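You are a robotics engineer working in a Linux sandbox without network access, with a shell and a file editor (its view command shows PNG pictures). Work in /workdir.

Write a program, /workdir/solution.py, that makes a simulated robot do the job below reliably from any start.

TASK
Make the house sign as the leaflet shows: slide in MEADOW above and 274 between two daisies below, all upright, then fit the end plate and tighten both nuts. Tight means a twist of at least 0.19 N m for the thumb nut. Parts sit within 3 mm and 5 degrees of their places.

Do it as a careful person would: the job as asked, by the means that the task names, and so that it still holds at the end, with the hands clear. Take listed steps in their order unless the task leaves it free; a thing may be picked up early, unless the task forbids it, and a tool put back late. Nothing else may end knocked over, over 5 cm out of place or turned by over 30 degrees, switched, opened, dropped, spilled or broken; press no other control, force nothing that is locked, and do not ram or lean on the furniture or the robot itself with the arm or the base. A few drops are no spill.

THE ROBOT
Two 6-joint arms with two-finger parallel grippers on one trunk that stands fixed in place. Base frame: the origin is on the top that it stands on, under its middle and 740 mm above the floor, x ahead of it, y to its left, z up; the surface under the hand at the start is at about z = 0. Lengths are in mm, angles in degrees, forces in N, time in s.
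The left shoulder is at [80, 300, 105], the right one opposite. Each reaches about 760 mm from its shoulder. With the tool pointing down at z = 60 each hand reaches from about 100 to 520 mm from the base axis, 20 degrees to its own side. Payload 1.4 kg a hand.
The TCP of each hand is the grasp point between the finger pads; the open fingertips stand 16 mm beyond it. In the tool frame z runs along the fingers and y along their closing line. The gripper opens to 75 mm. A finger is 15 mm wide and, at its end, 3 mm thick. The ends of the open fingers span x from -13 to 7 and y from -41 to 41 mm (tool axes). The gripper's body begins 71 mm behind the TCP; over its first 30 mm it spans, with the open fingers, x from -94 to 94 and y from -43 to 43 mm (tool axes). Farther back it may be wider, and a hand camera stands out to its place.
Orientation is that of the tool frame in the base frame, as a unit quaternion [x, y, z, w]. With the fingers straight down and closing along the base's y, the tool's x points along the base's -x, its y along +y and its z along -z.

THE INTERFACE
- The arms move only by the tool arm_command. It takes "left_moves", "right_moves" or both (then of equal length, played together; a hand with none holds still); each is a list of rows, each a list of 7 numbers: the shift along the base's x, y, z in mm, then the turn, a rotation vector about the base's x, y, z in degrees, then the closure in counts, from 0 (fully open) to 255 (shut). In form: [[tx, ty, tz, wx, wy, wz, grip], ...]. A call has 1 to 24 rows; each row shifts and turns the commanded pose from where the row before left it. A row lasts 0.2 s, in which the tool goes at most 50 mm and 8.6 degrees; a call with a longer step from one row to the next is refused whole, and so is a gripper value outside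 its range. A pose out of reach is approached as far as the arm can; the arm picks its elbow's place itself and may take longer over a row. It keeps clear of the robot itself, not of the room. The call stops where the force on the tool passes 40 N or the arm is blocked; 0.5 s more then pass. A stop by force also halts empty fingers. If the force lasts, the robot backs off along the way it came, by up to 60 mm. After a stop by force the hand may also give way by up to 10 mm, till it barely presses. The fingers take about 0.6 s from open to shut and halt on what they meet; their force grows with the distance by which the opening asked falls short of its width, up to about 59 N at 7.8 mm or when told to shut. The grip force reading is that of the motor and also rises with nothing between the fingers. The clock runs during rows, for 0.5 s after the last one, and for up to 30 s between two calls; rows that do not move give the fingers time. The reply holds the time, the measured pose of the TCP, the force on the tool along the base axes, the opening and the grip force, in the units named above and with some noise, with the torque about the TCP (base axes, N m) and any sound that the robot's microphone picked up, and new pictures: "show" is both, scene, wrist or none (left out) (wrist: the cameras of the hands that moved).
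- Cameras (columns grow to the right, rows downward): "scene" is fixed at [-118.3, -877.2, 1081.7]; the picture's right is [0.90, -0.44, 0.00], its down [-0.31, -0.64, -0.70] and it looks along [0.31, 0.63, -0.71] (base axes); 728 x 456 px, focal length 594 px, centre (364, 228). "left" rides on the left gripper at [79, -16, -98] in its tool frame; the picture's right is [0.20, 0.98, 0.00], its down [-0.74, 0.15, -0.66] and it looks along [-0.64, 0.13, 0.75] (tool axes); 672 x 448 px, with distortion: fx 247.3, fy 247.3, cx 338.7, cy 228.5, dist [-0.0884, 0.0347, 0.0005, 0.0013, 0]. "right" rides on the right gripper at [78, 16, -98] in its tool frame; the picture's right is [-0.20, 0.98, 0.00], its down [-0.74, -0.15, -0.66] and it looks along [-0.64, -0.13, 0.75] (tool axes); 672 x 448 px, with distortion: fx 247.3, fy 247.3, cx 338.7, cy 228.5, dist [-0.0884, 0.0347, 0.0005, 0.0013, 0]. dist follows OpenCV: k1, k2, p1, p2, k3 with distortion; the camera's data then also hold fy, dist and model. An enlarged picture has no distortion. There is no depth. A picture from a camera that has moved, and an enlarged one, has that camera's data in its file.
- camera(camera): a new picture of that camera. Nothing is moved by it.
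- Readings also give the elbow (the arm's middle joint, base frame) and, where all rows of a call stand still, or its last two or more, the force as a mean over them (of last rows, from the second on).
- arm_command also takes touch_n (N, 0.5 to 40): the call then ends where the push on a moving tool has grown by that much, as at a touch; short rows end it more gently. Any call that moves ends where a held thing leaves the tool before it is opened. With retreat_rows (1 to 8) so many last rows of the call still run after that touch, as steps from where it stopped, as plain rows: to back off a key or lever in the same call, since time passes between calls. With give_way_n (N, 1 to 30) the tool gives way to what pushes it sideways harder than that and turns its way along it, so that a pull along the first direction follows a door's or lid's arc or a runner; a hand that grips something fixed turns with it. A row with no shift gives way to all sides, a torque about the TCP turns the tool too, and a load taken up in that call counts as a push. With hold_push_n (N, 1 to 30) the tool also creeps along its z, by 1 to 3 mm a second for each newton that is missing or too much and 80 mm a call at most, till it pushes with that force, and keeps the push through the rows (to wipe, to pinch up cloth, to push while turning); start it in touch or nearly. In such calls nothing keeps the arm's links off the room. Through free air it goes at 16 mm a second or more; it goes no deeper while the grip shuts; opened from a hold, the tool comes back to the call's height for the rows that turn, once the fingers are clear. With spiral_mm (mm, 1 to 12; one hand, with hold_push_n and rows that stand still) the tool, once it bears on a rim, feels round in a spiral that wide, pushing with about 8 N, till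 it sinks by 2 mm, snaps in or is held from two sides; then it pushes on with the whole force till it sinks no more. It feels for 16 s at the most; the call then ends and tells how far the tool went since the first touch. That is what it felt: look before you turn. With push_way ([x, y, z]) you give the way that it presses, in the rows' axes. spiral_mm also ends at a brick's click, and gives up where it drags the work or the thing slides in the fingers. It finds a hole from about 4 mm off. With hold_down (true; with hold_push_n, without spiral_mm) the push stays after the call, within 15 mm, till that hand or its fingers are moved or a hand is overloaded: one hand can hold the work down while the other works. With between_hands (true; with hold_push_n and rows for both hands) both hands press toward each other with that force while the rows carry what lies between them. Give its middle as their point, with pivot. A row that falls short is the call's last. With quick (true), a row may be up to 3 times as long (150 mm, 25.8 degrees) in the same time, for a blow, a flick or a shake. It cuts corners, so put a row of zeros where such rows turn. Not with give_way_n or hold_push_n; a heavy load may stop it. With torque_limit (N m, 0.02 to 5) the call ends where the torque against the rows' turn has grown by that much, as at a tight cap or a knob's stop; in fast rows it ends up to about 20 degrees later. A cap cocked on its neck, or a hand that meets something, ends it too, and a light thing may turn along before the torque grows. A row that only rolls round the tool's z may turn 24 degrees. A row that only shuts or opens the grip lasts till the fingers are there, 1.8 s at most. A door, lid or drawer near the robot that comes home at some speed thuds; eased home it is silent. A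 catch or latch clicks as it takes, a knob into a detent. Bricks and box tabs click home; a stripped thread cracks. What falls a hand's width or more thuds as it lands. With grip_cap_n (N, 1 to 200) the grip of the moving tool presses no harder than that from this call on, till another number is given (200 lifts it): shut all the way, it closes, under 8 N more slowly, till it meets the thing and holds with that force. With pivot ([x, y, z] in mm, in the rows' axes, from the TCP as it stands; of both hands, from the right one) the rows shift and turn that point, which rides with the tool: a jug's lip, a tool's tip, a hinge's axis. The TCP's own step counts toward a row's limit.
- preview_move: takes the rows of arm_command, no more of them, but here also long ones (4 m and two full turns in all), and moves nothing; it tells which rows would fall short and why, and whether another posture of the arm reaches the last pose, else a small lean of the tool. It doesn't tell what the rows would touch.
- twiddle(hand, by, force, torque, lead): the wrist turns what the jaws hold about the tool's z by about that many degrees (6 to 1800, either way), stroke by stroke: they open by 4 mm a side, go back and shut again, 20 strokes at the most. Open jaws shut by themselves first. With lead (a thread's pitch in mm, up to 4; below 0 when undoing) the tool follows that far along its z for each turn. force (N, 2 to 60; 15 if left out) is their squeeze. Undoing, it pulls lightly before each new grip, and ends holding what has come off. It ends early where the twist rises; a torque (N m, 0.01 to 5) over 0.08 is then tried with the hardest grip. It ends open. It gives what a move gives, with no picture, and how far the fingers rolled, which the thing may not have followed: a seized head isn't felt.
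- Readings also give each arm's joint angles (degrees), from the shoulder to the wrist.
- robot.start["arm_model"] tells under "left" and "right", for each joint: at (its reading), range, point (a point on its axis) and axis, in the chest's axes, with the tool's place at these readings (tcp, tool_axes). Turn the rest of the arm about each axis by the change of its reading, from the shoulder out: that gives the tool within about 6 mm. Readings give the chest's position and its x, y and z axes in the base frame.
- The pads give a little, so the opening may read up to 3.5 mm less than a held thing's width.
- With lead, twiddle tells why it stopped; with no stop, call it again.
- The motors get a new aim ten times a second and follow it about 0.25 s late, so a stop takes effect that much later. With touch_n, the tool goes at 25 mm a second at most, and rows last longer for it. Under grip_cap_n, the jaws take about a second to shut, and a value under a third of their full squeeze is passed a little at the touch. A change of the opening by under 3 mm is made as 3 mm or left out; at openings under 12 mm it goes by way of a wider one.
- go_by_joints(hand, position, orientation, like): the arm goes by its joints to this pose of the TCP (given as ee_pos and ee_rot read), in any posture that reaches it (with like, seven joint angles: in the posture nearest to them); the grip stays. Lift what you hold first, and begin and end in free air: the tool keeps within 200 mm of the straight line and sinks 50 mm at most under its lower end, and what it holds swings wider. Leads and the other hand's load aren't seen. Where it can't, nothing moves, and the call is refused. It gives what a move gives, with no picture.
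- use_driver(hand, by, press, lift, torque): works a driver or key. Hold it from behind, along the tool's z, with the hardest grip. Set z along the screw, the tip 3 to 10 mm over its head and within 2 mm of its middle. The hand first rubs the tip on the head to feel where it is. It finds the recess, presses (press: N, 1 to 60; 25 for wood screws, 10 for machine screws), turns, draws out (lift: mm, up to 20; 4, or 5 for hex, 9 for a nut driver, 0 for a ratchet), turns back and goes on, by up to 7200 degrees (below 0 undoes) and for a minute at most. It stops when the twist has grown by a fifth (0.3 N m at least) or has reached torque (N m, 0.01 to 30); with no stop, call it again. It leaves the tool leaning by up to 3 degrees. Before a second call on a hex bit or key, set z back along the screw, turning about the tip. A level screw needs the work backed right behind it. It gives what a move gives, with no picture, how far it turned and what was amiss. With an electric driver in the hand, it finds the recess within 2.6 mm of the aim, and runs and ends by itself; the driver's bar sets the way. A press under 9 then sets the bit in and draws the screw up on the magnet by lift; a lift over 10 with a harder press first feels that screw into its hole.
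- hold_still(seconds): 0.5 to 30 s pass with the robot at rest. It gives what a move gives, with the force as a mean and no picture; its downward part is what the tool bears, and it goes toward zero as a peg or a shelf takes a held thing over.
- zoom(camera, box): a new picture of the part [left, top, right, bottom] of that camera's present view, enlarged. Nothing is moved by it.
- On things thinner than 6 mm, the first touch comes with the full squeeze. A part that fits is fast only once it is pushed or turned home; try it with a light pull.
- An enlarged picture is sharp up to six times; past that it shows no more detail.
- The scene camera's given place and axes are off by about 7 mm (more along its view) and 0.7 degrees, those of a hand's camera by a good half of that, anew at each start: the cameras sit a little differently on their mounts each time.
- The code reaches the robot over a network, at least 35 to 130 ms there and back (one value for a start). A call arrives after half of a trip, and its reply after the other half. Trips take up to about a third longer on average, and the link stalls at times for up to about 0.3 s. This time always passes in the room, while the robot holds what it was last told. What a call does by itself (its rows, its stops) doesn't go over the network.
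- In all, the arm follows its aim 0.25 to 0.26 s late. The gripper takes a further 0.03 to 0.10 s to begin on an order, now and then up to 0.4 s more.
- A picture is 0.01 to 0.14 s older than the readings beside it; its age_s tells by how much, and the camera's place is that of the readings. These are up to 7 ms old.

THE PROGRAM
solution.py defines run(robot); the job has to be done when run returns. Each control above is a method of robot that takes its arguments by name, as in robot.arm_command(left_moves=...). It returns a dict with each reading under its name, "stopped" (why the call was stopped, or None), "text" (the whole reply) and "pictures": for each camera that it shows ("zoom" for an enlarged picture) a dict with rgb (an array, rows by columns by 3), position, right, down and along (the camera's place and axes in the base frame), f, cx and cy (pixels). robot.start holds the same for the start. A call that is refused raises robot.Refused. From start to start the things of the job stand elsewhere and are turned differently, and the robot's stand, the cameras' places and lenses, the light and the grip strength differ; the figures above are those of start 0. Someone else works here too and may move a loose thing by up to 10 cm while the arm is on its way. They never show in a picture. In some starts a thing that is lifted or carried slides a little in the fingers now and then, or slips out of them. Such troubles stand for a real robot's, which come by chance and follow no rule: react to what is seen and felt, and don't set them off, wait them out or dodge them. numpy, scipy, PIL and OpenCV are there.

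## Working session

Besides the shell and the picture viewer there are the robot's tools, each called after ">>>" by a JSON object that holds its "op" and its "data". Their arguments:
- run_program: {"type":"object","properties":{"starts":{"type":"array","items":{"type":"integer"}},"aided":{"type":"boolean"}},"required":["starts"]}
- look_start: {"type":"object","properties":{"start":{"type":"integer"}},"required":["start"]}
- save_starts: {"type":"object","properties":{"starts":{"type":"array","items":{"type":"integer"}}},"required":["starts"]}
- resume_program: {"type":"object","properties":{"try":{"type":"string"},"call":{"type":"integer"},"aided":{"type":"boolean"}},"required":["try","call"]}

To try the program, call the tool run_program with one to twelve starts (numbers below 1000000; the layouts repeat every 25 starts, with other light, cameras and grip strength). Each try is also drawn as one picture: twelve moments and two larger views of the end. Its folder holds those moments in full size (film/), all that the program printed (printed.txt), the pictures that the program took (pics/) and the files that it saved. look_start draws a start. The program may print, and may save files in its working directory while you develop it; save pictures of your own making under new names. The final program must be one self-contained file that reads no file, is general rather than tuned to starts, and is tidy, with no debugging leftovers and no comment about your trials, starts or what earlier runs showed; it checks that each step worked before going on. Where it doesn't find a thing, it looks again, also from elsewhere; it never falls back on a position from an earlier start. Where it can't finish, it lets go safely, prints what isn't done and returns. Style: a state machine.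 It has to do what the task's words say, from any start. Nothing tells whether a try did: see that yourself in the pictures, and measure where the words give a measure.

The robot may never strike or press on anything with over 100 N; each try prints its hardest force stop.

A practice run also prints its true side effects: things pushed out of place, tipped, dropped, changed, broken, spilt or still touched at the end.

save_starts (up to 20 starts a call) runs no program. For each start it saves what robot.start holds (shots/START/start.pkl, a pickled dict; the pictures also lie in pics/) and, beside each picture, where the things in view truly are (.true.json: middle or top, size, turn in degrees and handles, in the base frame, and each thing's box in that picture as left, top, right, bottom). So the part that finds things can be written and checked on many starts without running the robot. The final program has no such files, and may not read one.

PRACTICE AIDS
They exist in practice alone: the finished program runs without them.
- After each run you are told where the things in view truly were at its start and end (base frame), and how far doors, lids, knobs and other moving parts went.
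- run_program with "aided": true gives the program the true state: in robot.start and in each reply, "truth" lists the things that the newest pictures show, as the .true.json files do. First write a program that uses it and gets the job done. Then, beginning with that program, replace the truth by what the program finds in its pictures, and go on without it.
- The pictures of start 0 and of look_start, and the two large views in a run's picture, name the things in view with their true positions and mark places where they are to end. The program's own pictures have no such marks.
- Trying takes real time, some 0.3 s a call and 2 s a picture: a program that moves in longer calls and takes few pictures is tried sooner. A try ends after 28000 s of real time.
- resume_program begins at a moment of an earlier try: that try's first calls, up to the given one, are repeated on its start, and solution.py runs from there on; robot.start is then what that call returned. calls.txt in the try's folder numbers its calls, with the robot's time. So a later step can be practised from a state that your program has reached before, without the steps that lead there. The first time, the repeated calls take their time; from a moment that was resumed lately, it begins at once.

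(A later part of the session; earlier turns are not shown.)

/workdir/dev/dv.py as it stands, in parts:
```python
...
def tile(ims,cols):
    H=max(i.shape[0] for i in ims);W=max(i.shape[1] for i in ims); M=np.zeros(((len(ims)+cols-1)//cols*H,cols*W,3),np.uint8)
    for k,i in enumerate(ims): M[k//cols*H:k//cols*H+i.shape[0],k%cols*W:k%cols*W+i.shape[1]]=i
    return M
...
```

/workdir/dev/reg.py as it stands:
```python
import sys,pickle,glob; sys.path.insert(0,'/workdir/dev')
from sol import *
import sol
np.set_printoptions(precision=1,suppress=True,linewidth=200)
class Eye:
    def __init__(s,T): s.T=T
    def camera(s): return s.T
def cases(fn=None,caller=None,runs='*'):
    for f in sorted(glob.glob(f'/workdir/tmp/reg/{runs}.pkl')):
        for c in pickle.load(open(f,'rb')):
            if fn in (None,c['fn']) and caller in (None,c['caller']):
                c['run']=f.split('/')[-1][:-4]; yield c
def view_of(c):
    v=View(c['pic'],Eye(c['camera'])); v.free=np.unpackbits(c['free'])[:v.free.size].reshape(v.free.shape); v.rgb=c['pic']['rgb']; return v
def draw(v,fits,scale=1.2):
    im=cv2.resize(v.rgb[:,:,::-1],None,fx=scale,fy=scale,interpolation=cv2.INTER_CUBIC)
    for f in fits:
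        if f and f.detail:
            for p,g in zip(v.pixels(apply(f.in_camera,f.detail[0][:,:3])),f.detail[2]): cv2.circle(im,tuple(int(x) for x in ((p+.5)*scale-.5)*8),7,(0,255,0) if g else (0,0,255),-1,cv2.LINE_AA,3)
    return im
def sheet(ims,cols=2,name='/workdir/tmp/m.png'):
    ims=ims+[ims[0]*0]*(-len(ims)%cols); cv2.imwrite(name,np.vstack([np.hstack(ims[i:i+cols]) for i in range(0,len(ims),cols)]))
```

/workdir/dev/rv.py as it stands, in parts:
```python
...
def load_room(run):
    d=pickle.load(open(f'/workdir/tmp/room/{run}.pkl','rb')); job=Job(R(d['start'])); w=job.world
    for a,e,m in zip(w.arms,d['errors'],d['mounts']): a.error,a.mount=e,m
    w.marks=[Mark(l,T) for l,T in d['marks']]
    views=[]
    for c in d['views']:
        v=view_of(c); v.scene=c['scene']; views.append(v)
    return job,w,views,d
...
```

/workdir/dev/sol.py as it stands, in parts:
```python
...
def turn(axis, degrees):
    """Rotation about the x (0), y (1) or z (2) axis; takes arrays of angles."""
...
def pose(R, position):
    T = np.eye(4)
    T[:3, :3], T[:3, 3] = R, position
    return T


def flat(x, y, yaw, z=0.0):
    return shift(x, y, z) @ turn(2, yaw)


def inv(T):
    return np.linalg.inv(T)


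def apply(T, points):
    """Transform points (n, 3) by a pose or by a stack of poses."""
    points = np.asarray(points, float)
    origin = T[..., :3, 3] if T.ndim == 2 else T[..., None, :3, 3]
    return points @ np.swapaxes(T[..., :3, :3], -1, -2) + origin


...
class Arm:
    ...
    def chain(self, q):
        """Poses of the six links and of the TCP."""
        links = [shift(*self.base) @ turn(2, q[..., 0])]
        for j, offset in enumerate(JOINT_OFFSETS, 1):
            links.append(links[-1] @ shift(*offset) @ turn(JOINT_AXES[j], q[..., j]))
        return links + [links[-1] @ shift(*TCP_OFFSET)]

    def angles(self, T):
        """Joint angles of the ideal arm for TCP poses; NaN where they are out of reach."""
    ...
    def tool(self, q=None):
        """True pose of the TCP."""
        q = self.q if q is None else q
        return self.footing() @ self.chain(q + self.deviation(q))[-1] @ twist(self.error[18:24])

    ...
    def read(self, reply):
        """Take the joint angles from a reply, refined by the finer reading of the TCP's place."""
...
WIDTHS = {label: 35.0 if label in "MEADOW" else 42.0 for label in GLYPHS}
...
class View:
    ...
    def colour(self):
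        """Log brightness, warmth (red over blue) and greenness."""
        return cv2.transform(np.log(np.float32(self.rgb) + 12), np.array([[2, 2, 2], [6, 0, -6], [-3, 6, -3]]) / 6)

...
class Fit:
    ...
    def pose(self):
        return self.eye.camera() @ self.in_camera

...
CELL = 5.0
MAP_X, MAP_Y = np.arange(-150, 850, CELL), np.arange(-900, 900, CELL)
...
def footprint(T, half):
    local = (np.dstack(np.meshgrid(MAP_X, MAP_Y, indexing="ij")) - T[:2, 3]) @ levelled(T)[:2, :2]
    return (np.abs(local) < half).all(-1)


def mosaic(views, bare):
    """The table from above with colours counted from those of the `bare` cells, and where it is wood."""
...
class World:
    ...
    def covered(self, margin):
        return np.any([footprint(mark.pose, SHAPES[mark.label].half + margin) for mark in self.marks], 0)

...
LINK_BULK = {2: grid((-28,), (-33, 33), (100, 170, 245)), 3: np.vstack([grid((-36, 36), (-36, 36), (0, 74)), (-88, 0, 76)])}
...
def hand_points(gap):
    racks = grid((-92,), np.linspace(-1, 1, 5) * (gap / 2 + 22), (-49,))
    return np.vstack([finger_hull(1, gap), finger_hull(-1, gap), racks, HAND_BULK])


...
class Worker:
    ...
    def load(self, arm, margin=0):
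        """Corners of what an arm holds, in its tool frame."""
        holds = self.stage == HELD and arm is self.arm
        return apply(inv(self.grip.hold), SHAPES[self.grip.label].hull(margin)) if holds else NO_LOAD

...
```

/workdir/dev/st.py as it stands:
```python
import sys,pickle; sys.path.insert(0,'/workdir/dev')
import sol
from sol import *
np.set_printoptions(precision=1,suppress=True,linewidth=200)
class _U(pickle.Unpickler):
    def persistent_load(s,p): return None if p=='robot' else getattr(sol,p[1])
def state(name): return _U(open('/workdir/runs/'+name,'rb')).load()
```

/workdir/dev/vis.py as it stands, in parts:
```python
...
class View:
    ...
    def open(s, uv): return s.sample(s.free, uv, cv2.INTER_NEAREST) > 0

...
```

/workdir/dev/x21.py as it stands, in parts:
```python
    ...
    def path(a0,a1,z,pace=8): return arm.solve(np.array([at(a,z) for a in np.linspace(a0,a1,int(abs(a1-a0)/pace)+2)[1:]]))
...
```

```bash
cd /workdir; cat src/d_view.py; sed -n '1,/^class Room/p' src/f_world.py
```

```text
# ---------------------------------------------------------------- pictures

WARMTH = np.array([0, 1, 0], np.float32)
BRIGHTNESS = np.array([1, 0, 0], np.float32)
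BRASSINESS = np.array([0, 0.5, 1], np.float32)


class View:
    """One picture with its camera; `free` marks the pixels that are not masked."""

    def __init__(self, picture, eye):
        self.rgb, self.eye = np.asarray(picture["rgb"]), eye
        self.focal = np.array([picture["f"], picture.get("fy", picture["f"])])
        self.centre = np.array([picture["cx"], picture["cy"]]) - 0.5
        self.distortion = np.array(picture.get("dist", [0] * 5), float)
        self.size = np.array(self.rgb.shape[1::-1])
        self.free = np.ones(self.rgb.shape[:2], np.uint8)

    @property
    @functools.lru_cache(maxsize=3)
    def plain(self):
        return np.float32(self.rgb) / np.float32(1.7 * self.rgb.mean())

    @property
    @functools.lru_cache(maxsize=3)
    def colour(self):
        """Log brightness, warmth (red over blue) and greenness."""
        return cv2.transform(np.log(np.float32(self.rgb) + 12), np.array([[2, 2, 2], [6, 0, -6], [-3, 6, -3]]) / 6)

    @functools.lru_cache(maxsize=8)
    def smoothed(self, level):
        return cv2.GaussianBlur(self.colour, (0, 0), np.exp(level / 2.5))

    @property
    def camera(self):
        return self.eye.camera()

    def scale(self, place):
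        """Pixels a mm at a place in the camera's frame."""
        return self.focal[0] / length(place[:3, 3])

    def blurred(self, pixels):
        return self.smoothed(round(2.5 * np.log(max(pixels, 0.4))))

    def pixels(self, points):
        """Pixels of points given in the camera's frame."""
        depth = np.maximum(points[..., 2], 1e-3)
        x, y = points[..., 0] / depth, points[..., 1] / depth
        r = np.minimum(x * x + y * y, 4)
        k1, k2, p1, p2, k3 = self.distortion
        gain = 1 + r * (k1 + r * (k2 + r * k3))
        return np.stack([x * gain + 2 * p1 * x * y + p2 * (r + 2 * x * x),
                         y * gain + p1 * (r + 2 * y * y) + 2 * p2 * x * y], -1) * self.focal + self.centre

    @staticmethod
    def sample(image, uv, method=cv2.INTER_LINEAR, border=cv2.BORDER_REPLICATE):
        places = np.clip(uv, -10, 4000).astype(np.float32).reshape(uv.shape[0], -1, 2)
        return cv2.remap(image, places, None, method, borderMode=border).reshape(uv.shape[:-1] + image.shape[2:])

    def shows(self, uv):
        return self.sample(self.free, uv, cv2.INTER_NEAREST, cv2.BORDER_CONSTANT) > 0

    def hide(self, points):
        """Mask the hull of points given in the camera's frame."""
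        points = points[points[:, 2] > 5]
        if len(points) > 2:
            hull = cv2.convexHull(np.clip(self.pixels(points), -9000, 9000).astype(np.int32))
            cv2.fillConvexPoly(self.free, hull, 0)

    def without(self, hulls):
        """The same view with some hulls masked, which are given in the base frame."""
        view = copy.copy(self)
        view.free = self.free.copy()
        for points in hulls:
            view.hide(apply(inv(self.camera), points))
        return view

    def plan(self, in_camera, xs, ys):
        """Colours on a grid in the plane z = 0 of a frame (rows along x), and where they are seen."""
        points = in_camera[:3, 3] + xs[:, None, None] * in_camera[:3, 0] + ys[None, :, None] * in_camera[:3, 1]
        uv = self.pixels(points)
        coarse = self.focal[0] * (xs[1] - xs[0]) / max(np.median(length(points)), 50)
        return self.sample(self.blurred(0.4 * coarse), uv), self.shows(uv) & (points[..., 2] > 10)

    def edge_normals(self, in_camera, edges):
        points = apply(in_camera, edges[:, :3])
        uv = self.pixels(points)
        along, outward = (self.pixels(points + 0.2 * edges[:, k:k + 3] @ in_camera[:3, :3].T) - uv for k in (3, 6))
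        normals = along[:, ::-1] * (-1, 1) / (length(along)[:, None] + 1e-9)
        return uv, normals * np.where((outward * normals).sum(1) < 0, -1, 1)[:, None]

    def nearest_edges(self, uv, normals, reach, rising):
        """Offset and strength of the likeliest edge along each normal.

        `rising` names the colour that grows outward; with None any contrast counts."""
        steps = np.arange(-reach - 1.5, reach + 1.6, 0.5)
        across = np.array([-1.5, 0, 1.5])[:, None] * (normals[:, ::-1] * (-1, 1))[:, None, None]
        places = (uv[:, None] + steps[:, None] * normals[:, None])[:, :, None] + across
        profile = self.sample(self.plain if rising is None else self.colour, places).mean(2)
        slope = profile[:, 3:] - profile[:, :-3]
        slope = length(slope) if rising is None else slope @ rising
        seen = self.shows(places[:, :, 1])
        seen, steps = seen[:, 5:] & seen[:, :-5], steps[2:-3] + 0.25
        before, here, after = slope[:, :-2], slope[:, 1:-1], slope[:, 2:]
        merit = np.sqrt(np.maximum(here, 0)) * np.exp(-(steps / reach) ** 2) * ((here >= after) & (here > before) & seen)
        at = np.arange(len(uv)), merit.argmax(1)
        vertex = 0.25 * (after[at] - before[at]) / np.maximum(2 * here[at] - before[at] - after[at], 1e-6)
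        found = merit[at] > 0
        return np.where(found, steps[at[1]] + vertex, 0), np.where(found, here[at], 0)

    def likely_places(self, shape, place, reach):
        """Shifts of a place at which a shape's edges have the most contrast across them, best first."""
        edges = shape.edges(inv(place)[:3, 3])
        edges = edges[self.shows(self.pixels(apply(place, edges[:, :3]))[None])[0]] if len(edges) else edges
        if len(edges) < 15:
            return
        edges, step = edges[::len(edges) // 150 + 1], max(1.5 / self.scale(place), 1.2)
        nudges = grid(*[np.arange(-reach, reach, step)] * 2, range(-6, 7, 2))
        across = self.edge_normals(place, edges)[1] * max(1, 0.6 * step * self.scale(place))
        uv, image = self.pixels(apply(place, edges[:, :3] + nudges[:, None])), cv2.GaussianBlur(self.plain, (0, 0), 1)
        contrast = length(self.sample(image, uv + across) - self.sample(image, uv - across))
        merit = (np.minimum(contrast, 0.08) * self.shows(uv)).mean(1)
        for _ in range(4):
            best = nudges[merit.argmax()]
            merit[length(nudges - best) < 3] = 0
            yield place @ shift(*best)

    def fit(self, expected, stages, spread, start=None):
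        """Pose of a shape in the camera's frame, from its edges.

        Each stage is (edges seen from a point, reach in pixels, rising colour); `spread` tells how far
        the pose may differ from the expected one along and about each of its own axes."""
        T, prior = expected if start is None else start, np.diag(1 / np.square(spread, dtype=float))
        for edges_from, reach, rising in stages:
            edges = edges_from(inv(T)[:3, 3])
            uv, normals = self.edge_normals(T, edges) if len(edges) else (np.zeros((1, 2)) - 9, None)
            seen = self.shows(uv[:, None])[:, 0]
            if seen.sum() < 15:
                return Fit(self.eye, T)
            edges, uv, normals = edges[seen], uv[seen], normals[seen]
            offsets, strength = self.nearest_edges(uv, normals, reach, rising)
            goals = uv + offsets[:, None] * normals
            for scale in np.maximum(reach / np.array([1, 2, 4, 4]), 0.5):
                points = apply(T, edges[:, :3])
                uv = self.pixels(points)
                errors = ((goals - uv) * normals).sum(1)
                slopes = np.stack([((self.pixels(points + 0.1 * T[:3, k]) - uv) * normals).sum(1) * 10
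                                   for k in range(3)], 1)
                J = np.c_[slopes, np.radians(np.cross(edges[:, :3], slopes))]
                weights = np.clip((strength - 0.02) / 0.08, 0, 1) / (2 * scale * (1 + (errors / scale) ** 2)) ** 2
                information = J.T @ (J * weights[:, None])
                pull = J.T @ (weights * errors) - prior @ untwist(inv(expected) @ T)
                T = T @ twist(np.linalg.solve(information + prior, pull))
        good = (np.abs(errors) < 1 + 0.2 * self.focal[0] / T[2, 3]) & (strength > 0.04)
        Fit.latest = edges, errors, good  # dev
        offset = untwist(inv(expected) @ T)
        return Fit(self.eye, T, information, good.mean(), good.sum(), offset @ prior @ offset)


class Fit:
    """A measured pose in a camera's frame, with the share and number of edge samples that bear it out.

    Its merit is that share, less some for the surprise of finding the thing there."""

    def __init__(self, eye, in_camera, information=None, share=0.0, count=0, surprise=0.0):
        self.eye, self.in_camera, self.information, self.label = eye, in_camera, information, None
        self.share, self.count, self.merit = share, count, share - 0.01 * surprise
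        self.detail = Fit.latest if count else None  # dev

    @property
    def pose(self):
        return self.eye.camera() @ self.in_camera

    def named(self, label, sound):
        self.label = label
        return self if sound else None


# ---------------------------------------------------------------- what is known of the table

SYMMETRY = {"plate": 180, "closed frame": 180, "nut": 0.001}
CELL = 5.0
MAP_X, MAP_Y = np.arange(-150, 850, CELL), np.arange(-900, 900, CELL)


def motions(T):
    """The six small motions of a frame, as rows of shift, spin and a point on the spin's axis."""
    return np.c_[np.kron(np.eye(2), T[:3, :3].T), np.tile(T[:3, 3], (6, 1))]


def felt_at(T, rows):
    """The twists that such motions give to a pose, as columns."""
    shifts = rows[:, :3] + np.cross(np.radians(rows[:, 3:6]), T[:3, 3] - rows[:, 6:])
    return np.c_[shifts @ T[:3, :3], rows[:, 3:6] @ T[:3, :3]].T


class HandEye:
    """A hand camera at the moment of one picture."""
    UNSTEADY = np.array([1, 1, 1, 0.2, 0.2, 0.2])

    def __init__(self, arm):
        self.owner, self.q, self.terms, self.known_for = arm, arm.q, arm.error_terms(arm.q), None

    def camera(self):
        arm = self.owner
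        if self.known_for is not arm.error:
            links = arm.footing() @ arm.chain(self.q + (self.terms * arm.error[:18].reshape(3, 6)).sum(0))
            tool = links[-1] @ twist(arm.error[18:24])
            joints = np.tile([motions(link)[3 + axis] for link, axis in zip(links, JOINT_AXES)], (3, 1))
            joints[:, 3:6] *= self.terms.reshape(18, 1)
            self.motions = np.vstack([joints, motions(tool), motions(shift(*arm.base))])
            self.pose, self.known_for = tool @ arm.mount, arm.error
        return self.pose


class SceneEye:
    """The fixed camera, with the error of its given pose."""
    UNSTEADY = np.array([1, 1, 3, 0.05, 0.05, 0.05])
    ERROR_MEAN, ERROR_SPREAD = np.zeros(6), np.array([6, 6, 12, 0.6, 0.6, 0.6])

    def __init__(self, picture):
        axes = Rotation.from_matrix(np.c_[picture["right"], picture["down"], picture["along"]]).as_matrix()
        self.given, self.error, self.owner = pose(axes, picture["position"]), np.zeros(6), self
        self.motions = motions(self.given)

    def camera(self):
        return self.given @ twist(self.error)


class Mark:
    """A thing at one place of rest, with the fits that show it there."""

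    def __init__(self, label, T):
        self.label, self.pose, self.sightings = label, flat(T[0, 3], T[1, 3], yaw_of(T)), []

    def facing(self, T):
        """Of the poses that look alike, the one nearest to T."""
        period = SYMMETRY.get(self.label, 360)
        return self.pose @ turn(2, period * np.round((yaw_of(T) - yaw_of(self.pose)) / period))

    def matches(self, T, within):
        return apart(self.pose, T) < within and abs(wrap(yaw_of(T) - yaw_of(self.facing(T)))) < 3 + within / 4

    def add(self, fit):
        wobble = felt_at(fit.pose, motions(fit.eye.camera())) * fit.eye.UNSTEADY
        floor = np.array([0.3, 0.3, 0.3 + 0.004 * length(fit.in_camera[:3, 3]), 0.3, 0.3, 0.1])
        spread = inv(fit.information + 1e-4 * np.eye(6)) + wobble @ wobble.T + np.diag(floor ** 2)
        self.sightings = self.sightings[:20] + self.sightings[20:][-50:] + [(fit, inv(spread))]


class Perch(Mark):
    """A thing that lies on top of something or leans on it; it is of no use for the calibration."""

    def __init__(self, label, T):
        super().__init__(label, T)
        self.pose = T

    def add(self, fit):
        self.pose = fit.pose


def calibrate(owners, marks, rounds):
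    """Adjust the errors of the arms and of the scene camera, and the marks, until all sightings agree."""
    edges = np.cumsum([0] + [len(owner.error) for owner in owners])
    parts, n = {owner: slice(a, b) for owner, a, b in zip(owners, edges, edges[1:])}, edges[-1]
    stiffness = np.concatenate([owner.ERROR_SPREAD for owner in owners]) ** -2.0
    for _ in range(rounds):
        A, followers = np.diag(stiffness), []
        b = stiffness * np.concatenate([owner.ERROR_MEAN - owner.error for owner in owners])
        for mark in marks:
            N, g = np.diag(np.r_[np.zeros(n), [1e-6] * 3]), np.zeros(n + 3)
            for fit, weight in mark.sightings:
                eye, seen = fit.eye, fit.pose
                T = mark.facing(seen)
                residual, J = untwist(inv(T) @ seen), np.zeros((6, n + 3))
                J[:, parts[eye.owner]] = felt_at(T, eye.motions)
                J[:2, n:n + 2], J[5, n + 2] = -T[:2, :2].T, -1
                weighted = J.T @ weight / (1 + residual @ weight @ residual / 12)
                N, g = N + weighted @ J, g - weighted @ residual
            K = np.linalg.solve(N[n:, n:], np.c_[N[n:, :n], g[n:]])
            A, b = A + N[:n, :n] - N[:n, n:] @ K[:, :n], b + g[:n] - N[:n, n:] @ K[:, n]
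            followers.append(K)
        step = np.linalg.solve(A, b)
        for owner in owners:
            owner.error = owner.error + step[parts[owner]]
        for mark, K in zip(marks, followers):
            dx, dy, dyaw = K[:, n] - K[:, :n] @ step
            mark.pose = shift(dx, dy) @ mark.pose @ turn(2, dyaw)


def disc(radius):
    size = 2 * round(radius / CELL) + 1
    return cv2.getStructuringElement(cv2.MORPH_ELLIPSE, (size, size))


def distance_to(mask):
    return CELL * cv2.distanceTransform(np.uint8(~mask), cv2.DIST_L2, cv2.DIST_MASK_PRECISE)


def cells(points):
    """Map indices of points."""
    return tuple(np.clip(np.round((points[..., k] - axis[0]) / CELL), 0, len(axis) - 1).astype(int)
                 for k, axis in enumerate((MAP_X, MAP_Y)))


def footprint(T, half):
    local = (np.dstack(np.meshgrid(MAP_X, MAP_Y, indexing="ij")) - T[:2, 3]) @ levelled(T)[:2, :2]
    return (np.abs(local) < half).all(-1)


def mosaic(views, bare):
    """The table from above with colours counted from those of the `bare` cells, and where it is wood."""
    looks, wood = np.zeros((2, *bare.shape), np.float32)
    total = np.zeros((*bare.shape, 3), np.float32)
    for view in views:
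        colour, seen = view.plan(inv(view.camera), MAP_X, MAP_Y)
        slant = np.hypot(MAP_X[:, None] - view.camera[0, 3], MAP_Y - view.camera[1, 3]) / view.camera[2, 3]
        seen &= slant < 2.4
        if (seen & bare).sum() > 150:
            colour[..., 2] += colour[..., 1] / 2
            colour -= np.median(colour[seen & bare], 0)
            weight = seen * (1 + slant ** 2) ** -1.5
            looks += weight
            total += weight[..., None] * np.clip(colour, -0.6, 0.6)
            wood += weight * ((np.abs(colour[..., 2] - 0.05) < 0.125) & (np.abs(colour[..., 0] + 0.12) < 0.58))
    plan = Plan(total / np.maximum(looks, 1e-6)[..., None], looks > 0, MAP_X, MAP_Y)
    return plan, cv2.medianBlur(np.uint8(wood > 0.35 * looks), 3) > 0


def morph(mask, operation, radius):
    return cv2.morphologyEx(np.uint8(mask), operation, disc(radius)) > 0


def larger(mask, area):
    """The connected parts of a mask that cover more than an area."""
    _, parts, sizes, _ = cv2.connectedComponentsWithStats(np.uint8(mask))
    return mask & (sizes[parts, cv2.CC_STAT_AREA] * CELL ** 2 > area)


class Room:
```

View /workdir/tmp/m.png

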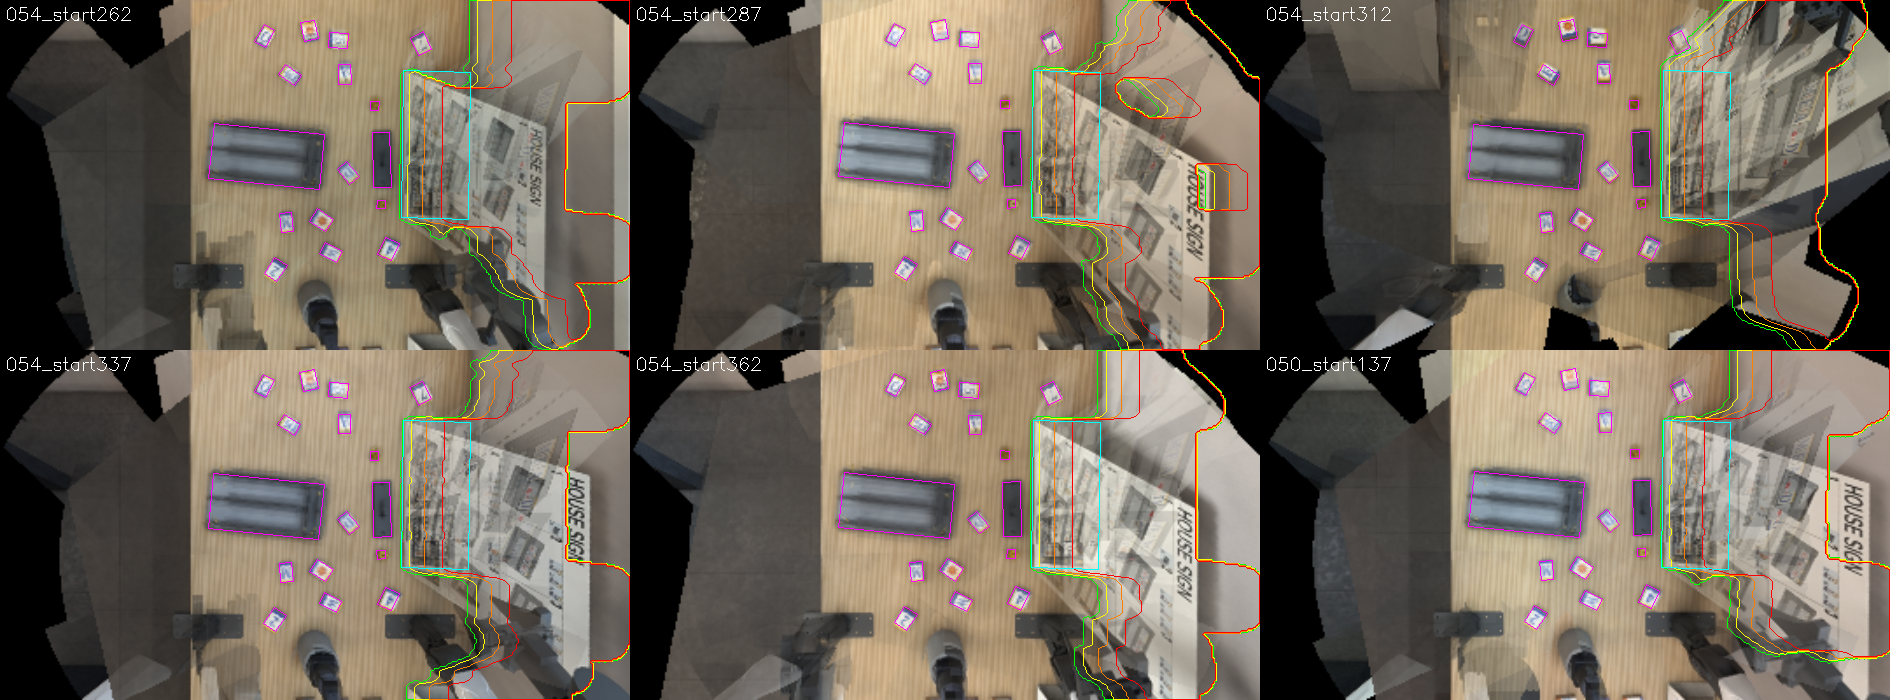

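```bash
cd /workdir; sed -n '/^class World/,$p' src/f_world.py; python - <<'E'
import json,glob
seen={}
for f in sorted(glob.glob('/workdir/shots/*/pics/*.true.json')):
    d=json.load(open(f))
    for t in (d if isinstance(d,list) else d.get('things',d)):
        if 'leaflet' in t['name']: seen[int(f.split('/')[3])]=(t['centre'],t['size'],t['yaw'])
for k in sorted(seen): print(k,seen[k])
E
```

```text
class World:
    """The arms, the cameras, and the marks of all things that have been found."""

    def __init__(self, robot):
        self.robot, self.arms = robot, [Arm(robot, "left"), Arm(robot, "right")]
        self.scene = SceneEye(robot.start["pictures"]["scene"])
        self.marks, self.former, self.last_seen = [], [], {}
        self.frame_label, self.room, self.plain_wood = "frame", None, None
        self.lenses = {arm: View(robot.start["pictures"][arm.name], None) for arm in self.arms}

    def look(self, arm=None, box=None):
        """A new view of a hand camera or of the scene camera, whole or a box of it enlarged."""
        name = arm.name if arm else "scene"
        reply = self.robot.camera(camera=name) if box is None else self.robot.zoom(camera=name, box=box)
        picture = reply["pictures"][name if box is None else "zoom"]
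        if not arm:
            return View(picture, self.scene)
        view = View(picture, HandEye(arm))
        hide_hand(view, arm.mount, arm.gap)
        return view

    def look_around(self, arm, label, place):
        """Fits of the things of a kind around a place, on the table or on others, but not as pictures on a leaflet."""
        is_frame = label == self.frame_label
        for x, y, reach in [(0, 0, 140 + length(SHAPES[label].half)), *grid((-60, 60), (-60, 60), [90])]:
            middle = place + (x, y)
            view = self.close_up(arm, apply(shift(*middle), corners(box(-reach, reach, -reach, reach, 0, 20))))
            for base in (0,) if is_frame else (0, 18):
                fits = find(view, label, middle, reach, LEVEL if is_frame else ASKEW, base)
                note("around", view, fits, *[f"{fit.label} {fit.pose[:3, 3]}" for fit in fits])
                for fit in sorted(fits, key=lambda fit: -fit.share):
                    height = self.room.heights[cells(fit.pose[:3, 3])]
                    if fit.label == label and (height < 70 or fit.share > 0.92) and (label in WIDTHS or fit.share > 0.8):
                        yield fit
                    elif fit.label == "standing nut" and height < 70 and not inside(self.frame, fit.pose, 0):
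                        yield fit
                    elif fit.label == "upturned nut" and height < 70:
                        yield fit

    def find_mount(self, arm, wide, close):
        """Find the camera's place on the hand from views of the open fingers, and mask them anew."""
        for view in wide + close:
            view.free[:] = 1
        nominal = nominal_mount(arm.side)
        mounts = [untwist(inv(nominal) @ T) for T in (find_mount(view, arm.side) for view in wide) if T is not None]
        if not mounts:
            raise Setback(f"the {arm.name} camera does not show its fingers")
        arm.mount, arm.error = nominal @ twist(np.median(mounts, 0)), arm.error.copy()
        for view in wide + close:
            hide_hand(view, arm.mount, OPEN)

    def close_up(self, arm, points):
        """An enlarged view that holds some points, as far as the camera sees them."""
        lens = self.lenses[arm]
        uv = np.clip(lens.pixels(apply(inv(arm.tool() @ arm.mount), points)), 0, lens.size)
        half = np.clip((np.ptp(uv, axis=0) / lens.size).max(), 0.2, 0.9) * lens.size / 2
        middle = np.clip((uv.min(0) + uv.max(0)) / 2, half, lens.size - half)
        return self.look(arm, np.round(np.r_[middle - half, middle + half]).astype(int).tolist())

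    @property
    def frame(self):
        return self.all(self.frame_label)[0]

    def all(self, label):
        return sorted((mark for mark in self.marks if mark.label == label), key=lambda mark: -len(mark.sightings))

    def new_mark(self, label, T):
        """Mark a place; a thing that looks alike from both ends is taken to head as it did before."""
        mark = Mark(label, T)
        mark.pose = mark.facing(self.last_seen.get(label, T))
        self.marks.append(mark)
        return mark

    def record(self, fit, within):
        """Add a fit to the mark that it matches, or else to a new one."""
        matching = [mark for mark in self.all(fit.label) if mark.matches(fit.pose, within)]
        (matching[0] if matching else self.new_mark(fit.label, fit.pose)).add(fit)

    def record_close(self, fit):
        """Record a fit that was made from near enough to tell whether the thing lies flat on the table."""
        if fit.pose[2, 3] > 6 or tilt_of(fit.pose) > 7:
            self.marks.append(Perch(fit.label, fit.pose))
        else:
            self.record(fit, 20)

    def retire(self, mark):
        """The thing has left this place; its sightings still serve the calibration."""
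        if mark in self.marks:
            self.marks.remove(mark)
            self.former += [mark] * (len(mark.sightings) > 1)

    def miss(self, mark):
        """The thing has to be sought, first around its mark."""
        self.retire(mark)
        self.last_seen[mark.label] = mark.pose

    def close_frame(self):
        """From now on the frame is known with its end plate."""
        frame = self.frame
        self.frame_label = frame.label = "closed frame"

    def calibrate(self, rounds=2):
        calibrate([*self.arms, self.scene], [mark for mark in self.marks + self.former if mark.sightings], rounds)

    def take_in_tiles(self, views):
        """Find the tiles in views, calibrating as they come, and sort the fits anew at the end."""
        for view in views:
            for fit in find(view, "M", view.camera[:2, 3], 2.4 * view.camera[2, 3], ROUGH):
                self.record(fit, 50)
            self.calibrate()
        fits = [fit for mark in self.marks if mark.label in WIDTHS for fit, _ in mark.sightings]
        self.marks = [mark for mark in self.marks if mark.label not in WIDTHS]
        for fit in sorted(fits, key=lambda fit: length(fit.in_camera[:3, 3])):
            if all(mark.matches(fit.pose, 35) for mark in self.marks if apart(mark.pose, fit.pose) < 35):
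                self.record(fit, 35)
        self.calibrate(4)

    def covered(self, margin):
        return np.any([footprint(mark.pose, SHAPES[mark.label].half + margin) for mark in self.marks], 0)

    def take_in_others(self, views, labels):
        """Mark the places that views best bear out as a frame, a plate or a nut; their mosaic, and where it is wood."""
        plan, wood = mosaic(views, self.plain_wood)
        for label in labels:
            missing = (2 if label == "nut" else 1) - len(self.all(label))
            too_far = distance_to(morph(wood, cv2.MORPH_OPEN, 12)) > SHAPES[label].half.min() + 20
            if label in self.last_seen:
                too_far |= ~footprint(self.last_seen[label], SHAPES[label].half + 130)
            places = plan.without(self.covered(3) | too_far).spot(label) if missing > 0 else []
            table = [[fit_thing(view, label, place, LEVEL) for place in places] for view in views]
            borne = [list(filter(None, fits)) for fits in zip(*table) if any(fit and fit.share > 0.82 for fit in fits)]
            for fits in sorted(borne, key=lambda fits: -sum(fit.share - 0.6 for fit in fits))[:missing]:
                mark = self.new_mark(label, max(fits, key=lambda fit: fit.count).pose)
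                for fit in fits:
                    if mark.matches(fit.pose, 20):
                        mark.add(fit)
            self.calibrate()
        return plan, wood

    def draw_map(self, views, labels):
        """From a mosaic of views, find the things that are no tiles, and the room."""
        tiles = [mark for mark in self.marks if mark.label in WIDTHS]
        if not tiles:
            raise Setback("no tile has been found")
        near, on = (np.any([footprint(tile.pose, reach) for tile in tiles], 0) for reach in (70, 40))
        self.plain_wood = near & ~on
        self.room = Room(*self.take_in_others(views, labels), self)


def inside(mark, T, margin):
    """Whether a pose lies over a thing's footprint."""
    return (np.abs((inv(levelled(mark.pose)) @ T)[..., :2, 3]) < SHAPES[mark.label].half + margin).all(-1)
12 ([433.0, -348.0, 133.0], [420.0, 193.0, 265.0], 179.0)
23 ([581.0, -31.0, 133.0], [420.0, 193.0, 265.0], -87.0)
```

```bash
cd /workdir/dev; cat > /tmp/b1.py <<'E'
import sys,glob,re; sys.path.insert(0,'/workdir/dev')
from st import *
import harness
LEAF=flat(433,-349,179)
def depth(P,LEAF=LEAF):
    L=apply(inv(LEAF),P.reshape(-1,3)).reshape(P.shape)   # local +y is back
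    back=L[...,1]+96.5
    n=np.radians(26.8)
    d=back*np.cos(n)-L[...,2]*np.sin(n)
    return np.minimum(np.minimum(d,210-np.abs(L[...,0])),265-L[...,2])
if __name__=='__main__':
  for run in sys.argv[1:]:
    names=sorted(glob.glob("/workdir/runs/"+run+"/state_*.pkl"),key=lambda s:int(re.findall(r'_(\d+).pkl',s)[0]))
    job=state(names[1][14:]); W=job.world
    log=open(f'/workdir/runs/{run}/log.txt').read()
    ns=[int(n) for n in re.findall(r'-- \w+ 7 #(\d+)',log)]; drags=[int(n) for n in re.findall(r'-- drag 7 #(\d+)',log)]
    a,b=min(ns),drags[-1]+8
    print('==',run,drags)
    start,calls=harness.load(run); HP=None
    for i,(n,k,r) in enumerate(calls):
        if isinstance(r,tuple) or 'left_ee_pos' not in r: continue
        for arm in W.arms:
            before=arm.q; arm.read(r)
            if a<=i+1<=b and arm.name=='right' and 'right_moves' in k:
                T=arm.chain(before)[-1]; Ts=[T]
                for row in k['right_moves']:
                    T=pose(Rotation.from_rotvec(row[3:6],degrees=True).as_matrix()@T[:3,:3],T[:3,3]+row[:3]); Ts.append(T)
                q=np.vstack([arm.angles(np.array(Ts)),arm.q]); q=q[~np.isnan(q).any(1)]
                links=arm.links(q); HP=hand_points(arm.gap)
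                P=np.concatenate([apply(links[-1],HP)]+[apply(links[kk],bb) for kk,bb in LINK_BULK.items()],-2)
                D=depth(P); j=np.unravel_index(D.argmax(),D.shape); ALL=np.vstack([HP,*LINK_BULK.values()])
                if D.max()>0: print(i+1,len(Ts)-1,'row',j[0],'depth %.0f'%D.max(),ALL[j[1]],'hand' if j[1]<len(HP) else 'link',P[j],'| end %.0f'%D[-1].max(),ALL[D[-1].argmax()],arm.tool()[:3,3],r['right_wrist_force'],(r['stopped'] or '')[:40])
E
python /tmp/b1.py 054_start262 054_start287 054_start337 054_start362 050_start137 050_start187 050_start237
```

```text
== 054_start262 [398, 402, 413]
396 23 row 23 depth 14 [  97.   32. -118.] hand [ 627.8 -412.2  148.9] | end 4 [  97.   32. -118.] [ 756.2 -281.5  138.2] [0.6, 9.1, 4.4] 
397 1 row 0 depth 4 [  97.   32. -118.] hand [ 638.6 -376.2  175.4] | end 4 [  97.   32. -118.] [ 756.4 -281.5  138.7] [1.2, 7.7, 3.8] 
399 7 row 7 depth 5 [  97.   32. -118.] hand [ 638.2 -351.7  127.3] | end 3 [  97.   32. -118.] [ 764.8 -275.2  144.3] [3.3, 2.3, 0.7] stopped in row 7 (right hand): the arm w
401 5 row 0 depth 2 [  97.   32. -118.] hand [ 640.4 -358.9  177.4] | end -2 [  97.   32. -118.] [ 736.6 -242.3  108.8] [4.3, 1.6, 1.0] 
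405 5 row 4 depth 4 [   6.   43. -110.] hand [ 639.3 -305.4   51.5] | end 1 [   6.   43. -110.] [ 754.2 -278.8   50.4] [-0.7, 0.3, 2.1] 
406 24 row 1 depth 3 [   6.   43. -110.] hand [ 641.  -303.4   73.8] | end -26 [ 97.  32. -80.] [ 738.5 -171.2   49.3] [-4.0, -3.6, 3.8] 
== 054_start287 [414, 416, 429, 431, 443]
412 24 row 24 depth 3 [  97.   32. -118.] hand [ 637.7 -347.   173.1] | end 2 [  97.   32. -118.] [ 731.7 -240.5  101.4] [3.2, 0.7, 0.9] 
413 1 row 2 depth 2 [  97.   32. -118.] hand [ 637.6 -343.7  169.1] | end 2 [  97.   32. -118.] [ 731.6 -240.4  100. ] [1.9, 0.4, 0.2] 
415 4 row 0 depth 2 [  97.   32. -118.] hand [ 637.6 -343.7  169.1] | end -11 [  97.   32. -118.] [ 736.8 -236.4  100.4] [-5.0, -1.0, -1.7] 
419 5 row 4 depth 6 [   6.   43. -110.] hand [ 637.7 -295.2   51.5] | end -5 [   6.   43. -110.] [ 758.4 -266.4   46.4] [-5.0, -0.2, 3.9] 
426 24 row 24 depth 3 [  55.   32. -118.] hand [ 639.6 -368.3  151.7] | end 3 [   6.   43. -110.] [ 741.8 -307.6   90. ] [-2.1, 0.0, -0.2] 
427 2 row 2 depth 10 [   6.   43. -110.] hand [ 632.8 -339.6  133. ] | end 9 [   6.   43. -110.] [ 742.9 -317.9   95.9] [2.0, 1.0, 0.7] 
428 1 row 2 depth 9 [   6.   43. -110.] hand [ 633.9 -336.   137.1] | end 9 [   6.   43. -110.] [ 743.2 -318.6   96.1] [2.2, 0.7, 1.3] 
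430 4 row 0 depth 9 [   6.   43. -110.] hand [ 633.9 -336.   137.1] | end -13 [  97.   32. -118.] [ 741.3 -239.1  105.2] [-3.2, -0.4, -0.3] 
438 20 row 20 depth 0 [ 97. -32. -80.] hand [ 557.4 -283.    55.6] | end -13 [ 97. -32. -80.] [ 662.1 -200.6   76.6] [4.8, 0.5, 0.2] 
447 5 row 4 depth 3 [ -44.  -43. -110.] hand [ 641.1 -306.2   76.1] | end -3 [ -44.  -43. -110.] [ 756.  -273.7   46.8] [-6.4, -0.2, 0.5] 
== 054_start337 [427, 438]
== 054_start362 [401, 412, 423, 432, 443, 454]
403 6 row 5 depth 3 [   6.   43. -110.] hand [ 640.9 -291.6   64.8] | end -5 [   6.   43. -110.] [ 756.6 -268.8   49.8] [-4.9, -0.3, 1.8] 
435 5 row 4 depth 3 [-94. -43. -71.] hand [ 629.  -269.2   20. ] | end -15 [-94. -43. -71.] [ 730.2 -191.    26.8] [-1.3, 0.0, 1.5] Traceback (most recent call last):
  File "/tmp/b1.py", line 14, in <module>
    job=state(names[1][14:]); W=job.world
              ~~~~~^^^
IndexError: list index out of range
```

```bash
cd /workdir/dev; cat > /tmp/b2.py <<'E'
import sys,glob,os,time; sys.path.insert(0,'/workdir/dev')
from rv import *
def find_leaflet(sheet, table):
    offsets, found = np.dstack(np.meshgrid(*[np.arange(-250, 251, CELL)] * 2, indexing="ij")), []
    def share(mask, part):
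        return cv2.filter2D(np.float32(mask), -1, part / part.sum(), borderType=cv2.BORDER_CONSTANT)
    for yaw in range(0, 360, 2):
        x, y = np.moveaxis(offsets @ turn(2, yaw)[:2, :2], -1, 0)
        foot, front, beyond = np.abs(x - 15) < 15, np.abs(x + 15) < 15, np.abs(y) - 210
        shares=[share(sheet, foot & (beyond < 0)), share(table, front & (beyond < 0)), share(table, foot & (np.abs(beyond - 15) < 15)), share(sheet, foot & (np.abs(beyond + 15) < 15))]
        score = sum(shares)/4
        i, j = np.unravel_index(score.argmax(), score.shape)
        found.append((score[i, j], MAP_X[i], MAP_Y[j], yaw, [round(float(s[i,j]),2) for s in shares]))
    return max(found)
if __name__=='__main__':
  for run in sys.argv[1:]:
    try: job,w,views,d=load_room(run)
    except Exception as e: print(run,'skip',e); continue
    tiles=[m for m in w.marks if m.label in WIDTHS]
    near, on = (np.any([footprint(tile.pose, reach) for tile in tiles], 0) for reach in (70, 40))
    plan,wood=mosaic(views,near&~on); t=time.time()
    light = plan.seen & (cv2.GaussianBlur(plan.colour[..., 0], (0, 0), 3) > -0.45)
    r=find_leaflet(light&~wood, wood|w.covered(14))
    print(run,'L%d'%(int(run.split('start')[1])%25),'%.2f'%r[0],r[1:],'%.1fs'%(time.time()-t),flush=True)
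E
L12=$(ls ../tmp/room | sed 's/.pkl//' | awk -F'start' '($2%25==12||$2%25==23)'); python /tmp/b2.py $L12 > /tmp/b2a.txt 2>&1 &
O=$(ls ../tmp/room | sed 's/.pkl//' | grep "^04[1-8]" | awk -F'start' '($2%25!=12&&$2%25!=23)'); python /tmp/b2.py $O > /tmp/b2b.txt 2>&1; wait; cat /tmp/b2a.txt /tmp/b2b.txt
```

```text
024_start12 L12 0.99 (np.float64(430.0), np.float64(-255.0), 270, [1.0, 0.98, 1.0, 0.98]) 4.7s
034_start12 L12 0.99 (np.float64(435.0), np.float64(-255.0), 270, [1.0, 1.0, 0.97, 1.0]) 4.2s
034_start23 L23 0.96 (np.float64(310.0), np.float64(10.0), 0, [0.83, 1.0, 1.0, 1.0]) 3.5s
035_start62 L12 0.98 (np.float64(435.0), np.float64(-260.0), 270, [1.0, 0.95, 0.98, 0.98]) 3.9s
041_start87 L12 0.96 (np.float64(435.0), np.float64(-260.0), 270, [0.95, 0.99, 1.0, 0.92]) 3.0s
047_start148 L23 1.00 (np.float64(495.0), np.float64(-35.0), 2, [0.98, 1.0, 1.0, 1.0]) 2.8s
048_start162 L12 0.98 (np.float64(440.0), np.float64(-260.0), 270, [1.0, 0.92, 0.98, 1.0]) 3.4s
050_start112 L12 0.97 (np.float64(440.0), np.float64(-260.0), 270, [0.99, 0.95, 0.95, 1.0]) 3.3s
050_start137 L12 0.97 (np.float64(440.0), np.float64(-260.0), 270, [0.97, 0.99, 1.0, 0.92]) 2.5s
050_start187 L12 0.95 (np.float64(435.0), np.float64(-255.0), 270, [0.93, 1.0, 0.97, 0.92]) 2.4s
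050_start212 L12 0.97 (np.float64(435.0), np.float64(-265.0), 270, [1.0, 0.88, 1.0, 1.0]) 2.8s
050_start237 L12 0.99 (np.float64(430.0), np.float64(-255.0), 270, [0.98, 1.0, 1.0, 0.98]) 3.9s
054_start262 L12 0.99 (np.float64(430.0), np.float64(-255.0), 270, [0.97, 1.0, 1.0, 0.98]) 3.8s
054_start287 L12 0.96 (np.float64(435.0), np.float64(-265.0), 270, [0.97, 0.89, 1.0, 1.0]) 3.9s
054_start312 L12 0.94 (np.float64(345.0), np.float64(100.0), 0, [0.77, 1.0, 1.0, 1.0]) 3.4s
054_start337 L12 0.98 (np.float64(435.0), np.float64(-260.0), 270, [0.99, 0.97, 0.97, 1.0]) 3.4s
054_start362 L12 0.98 (np.float64(435.0), np.float64(-260.0), 270, [1.0, 0.92, 1.0, 1.0]) 3.4s
041_start54 L4 1.00 (np.float64(555.0), np.float64(305.0), 0, [1.0, 1.0, 1.0, 1.0]) 4.5s
041_start60 L10 0.94 (np.float64(535.0), np.float64(385.0), 4, [0.95, 0.91, 0.9, 1.0]) 3.9s
041_start63 L13 0.99 (np.float64(560.0), np.float64(210.0), 0, [1.0, 1.0, 0.96, 1.0]) 3.4s
041_start70 L20 1.00 (np.float64(560.0), np.float64(305.0), 0, [1.0, 1.0, 1.0, 1.0]) 3.4s
042_start52 L2 0.97 (np.float64(545.0), np.float64(160.0), 358, [0.95, 0.99, 1.0, 0.93]) 3.2s
042_start55 L5 0.97 (np.float64(405.0), np.float64(120.0), 188, [0.88, 1.0, 1.0, 1.0]) 3.0s
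042_start68 L18 0.98 (np.float64(345.0), np.float64(125.0), 338, [0.92, 1.0, 1.0, 0.99]) 3.0s
042_start75 L0 0.99 (np.float64(290.0), np.float64(25.0), 288, [1.0, 1.0, 1.0, 0.97]) 2.9s
042_start85 L10 0.96 (np.float64(550.0), np.float64(385.0), 4, [1.0, 0.9, 0.94, 1.0]) 3.0s
044_start126 L1 0.99 (np.float64(485.0), np.float64(270.0), 0, [1.0, 0.96, 1.0, 1.0]) 3.2s
044_start128 L3 1.00 (np.float64(545.0), np.float64(205.0), 0, [1.0, 1.0, 1.0, 1.0]) 4.1s
044_start131 L6 0.98 (np.float64(545.0), np.float64(10.0), 0, [0.99, 0.97, 1.0, 0.98]) 3.9s
044_start132 L7 1.00 (np.float64(540.0), np.float64(60.0), 0, [1.0, 1.0, 1.0, 1.0]) 4.0s
044_start134 L9 1.00 (np.float64(545.0), np.float64(210.0), 0, [1.0, 1.0, 1.0, 1.0]) 3.4s
046_start133 L8 0.95 (np.float64(320.0), np.float64(105.0), 16, [0.8, 1.0, 1.0, 1.0]) 3.7s
046_start136 L11 0.98 (np.float64(555.0), np.float64(305.0), 0, [1.0, 0.92, 1.0, 1.0]) 3.5s
046_start139 L14 1.00 (np.float64(565.0), np.float64(205.0), 0, [1.0, 1.0, 1.0, 1.0]) 3.4s
046_start140 L15 0.97 (np.float64(560.0), np.float64(0.0), 2, [1.0, 0.94, 0.93, 1.0]) 3.3s
046_start141 L16 0.97 (np.float64(560.0), np.float64(160.0), 2, [0.99, 0.96, 0.92, 1.0]) 3.2s
047_start142 L17 1.00 (np.float64(545.0), np.float64(-100.0), 0, [1.0, 0.99, 1.0, 1.0]) 3.3s
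047_start144 L19 0.99 (np.float64(545.0), np.float64(325.0), 4, [1.0, 0.98, 1.0, 0.99]) 3.2s
047_start146 L21 0.98 (np.float64(560.0), np.float64(120.0), 0, [1.0, 0.98, 0.94, 1.0]) 3.6s
047_start147 L22 0.98 (np.float64(335.0), np.float64(160.0), 336, [0.92, 1.0, 1.0, 0.99]) 3.7s
048_start145 L20 1.00 (np.float64(570.0), np.float64(305.0), 0, [1.0, 1.0, 1.0, 1.0]) 3.8s
048_start149 L24 0.98 (np.float64(290.0), np.float64(75.0), 76, [0.93, 1.0, 1.0, 1.0]) 3.0s
048_start154 L4 1.00 (np.float64(560.0), np.float64(310.0), 0, [1.0, 1.0, 1.0, 1.0]) 3.5s
048_start160 L10 0.97 (np.float64(280.0), np.float64(525.0), 264, [0.89, 1.0, 1.0, 1.0]) 3.8s
```

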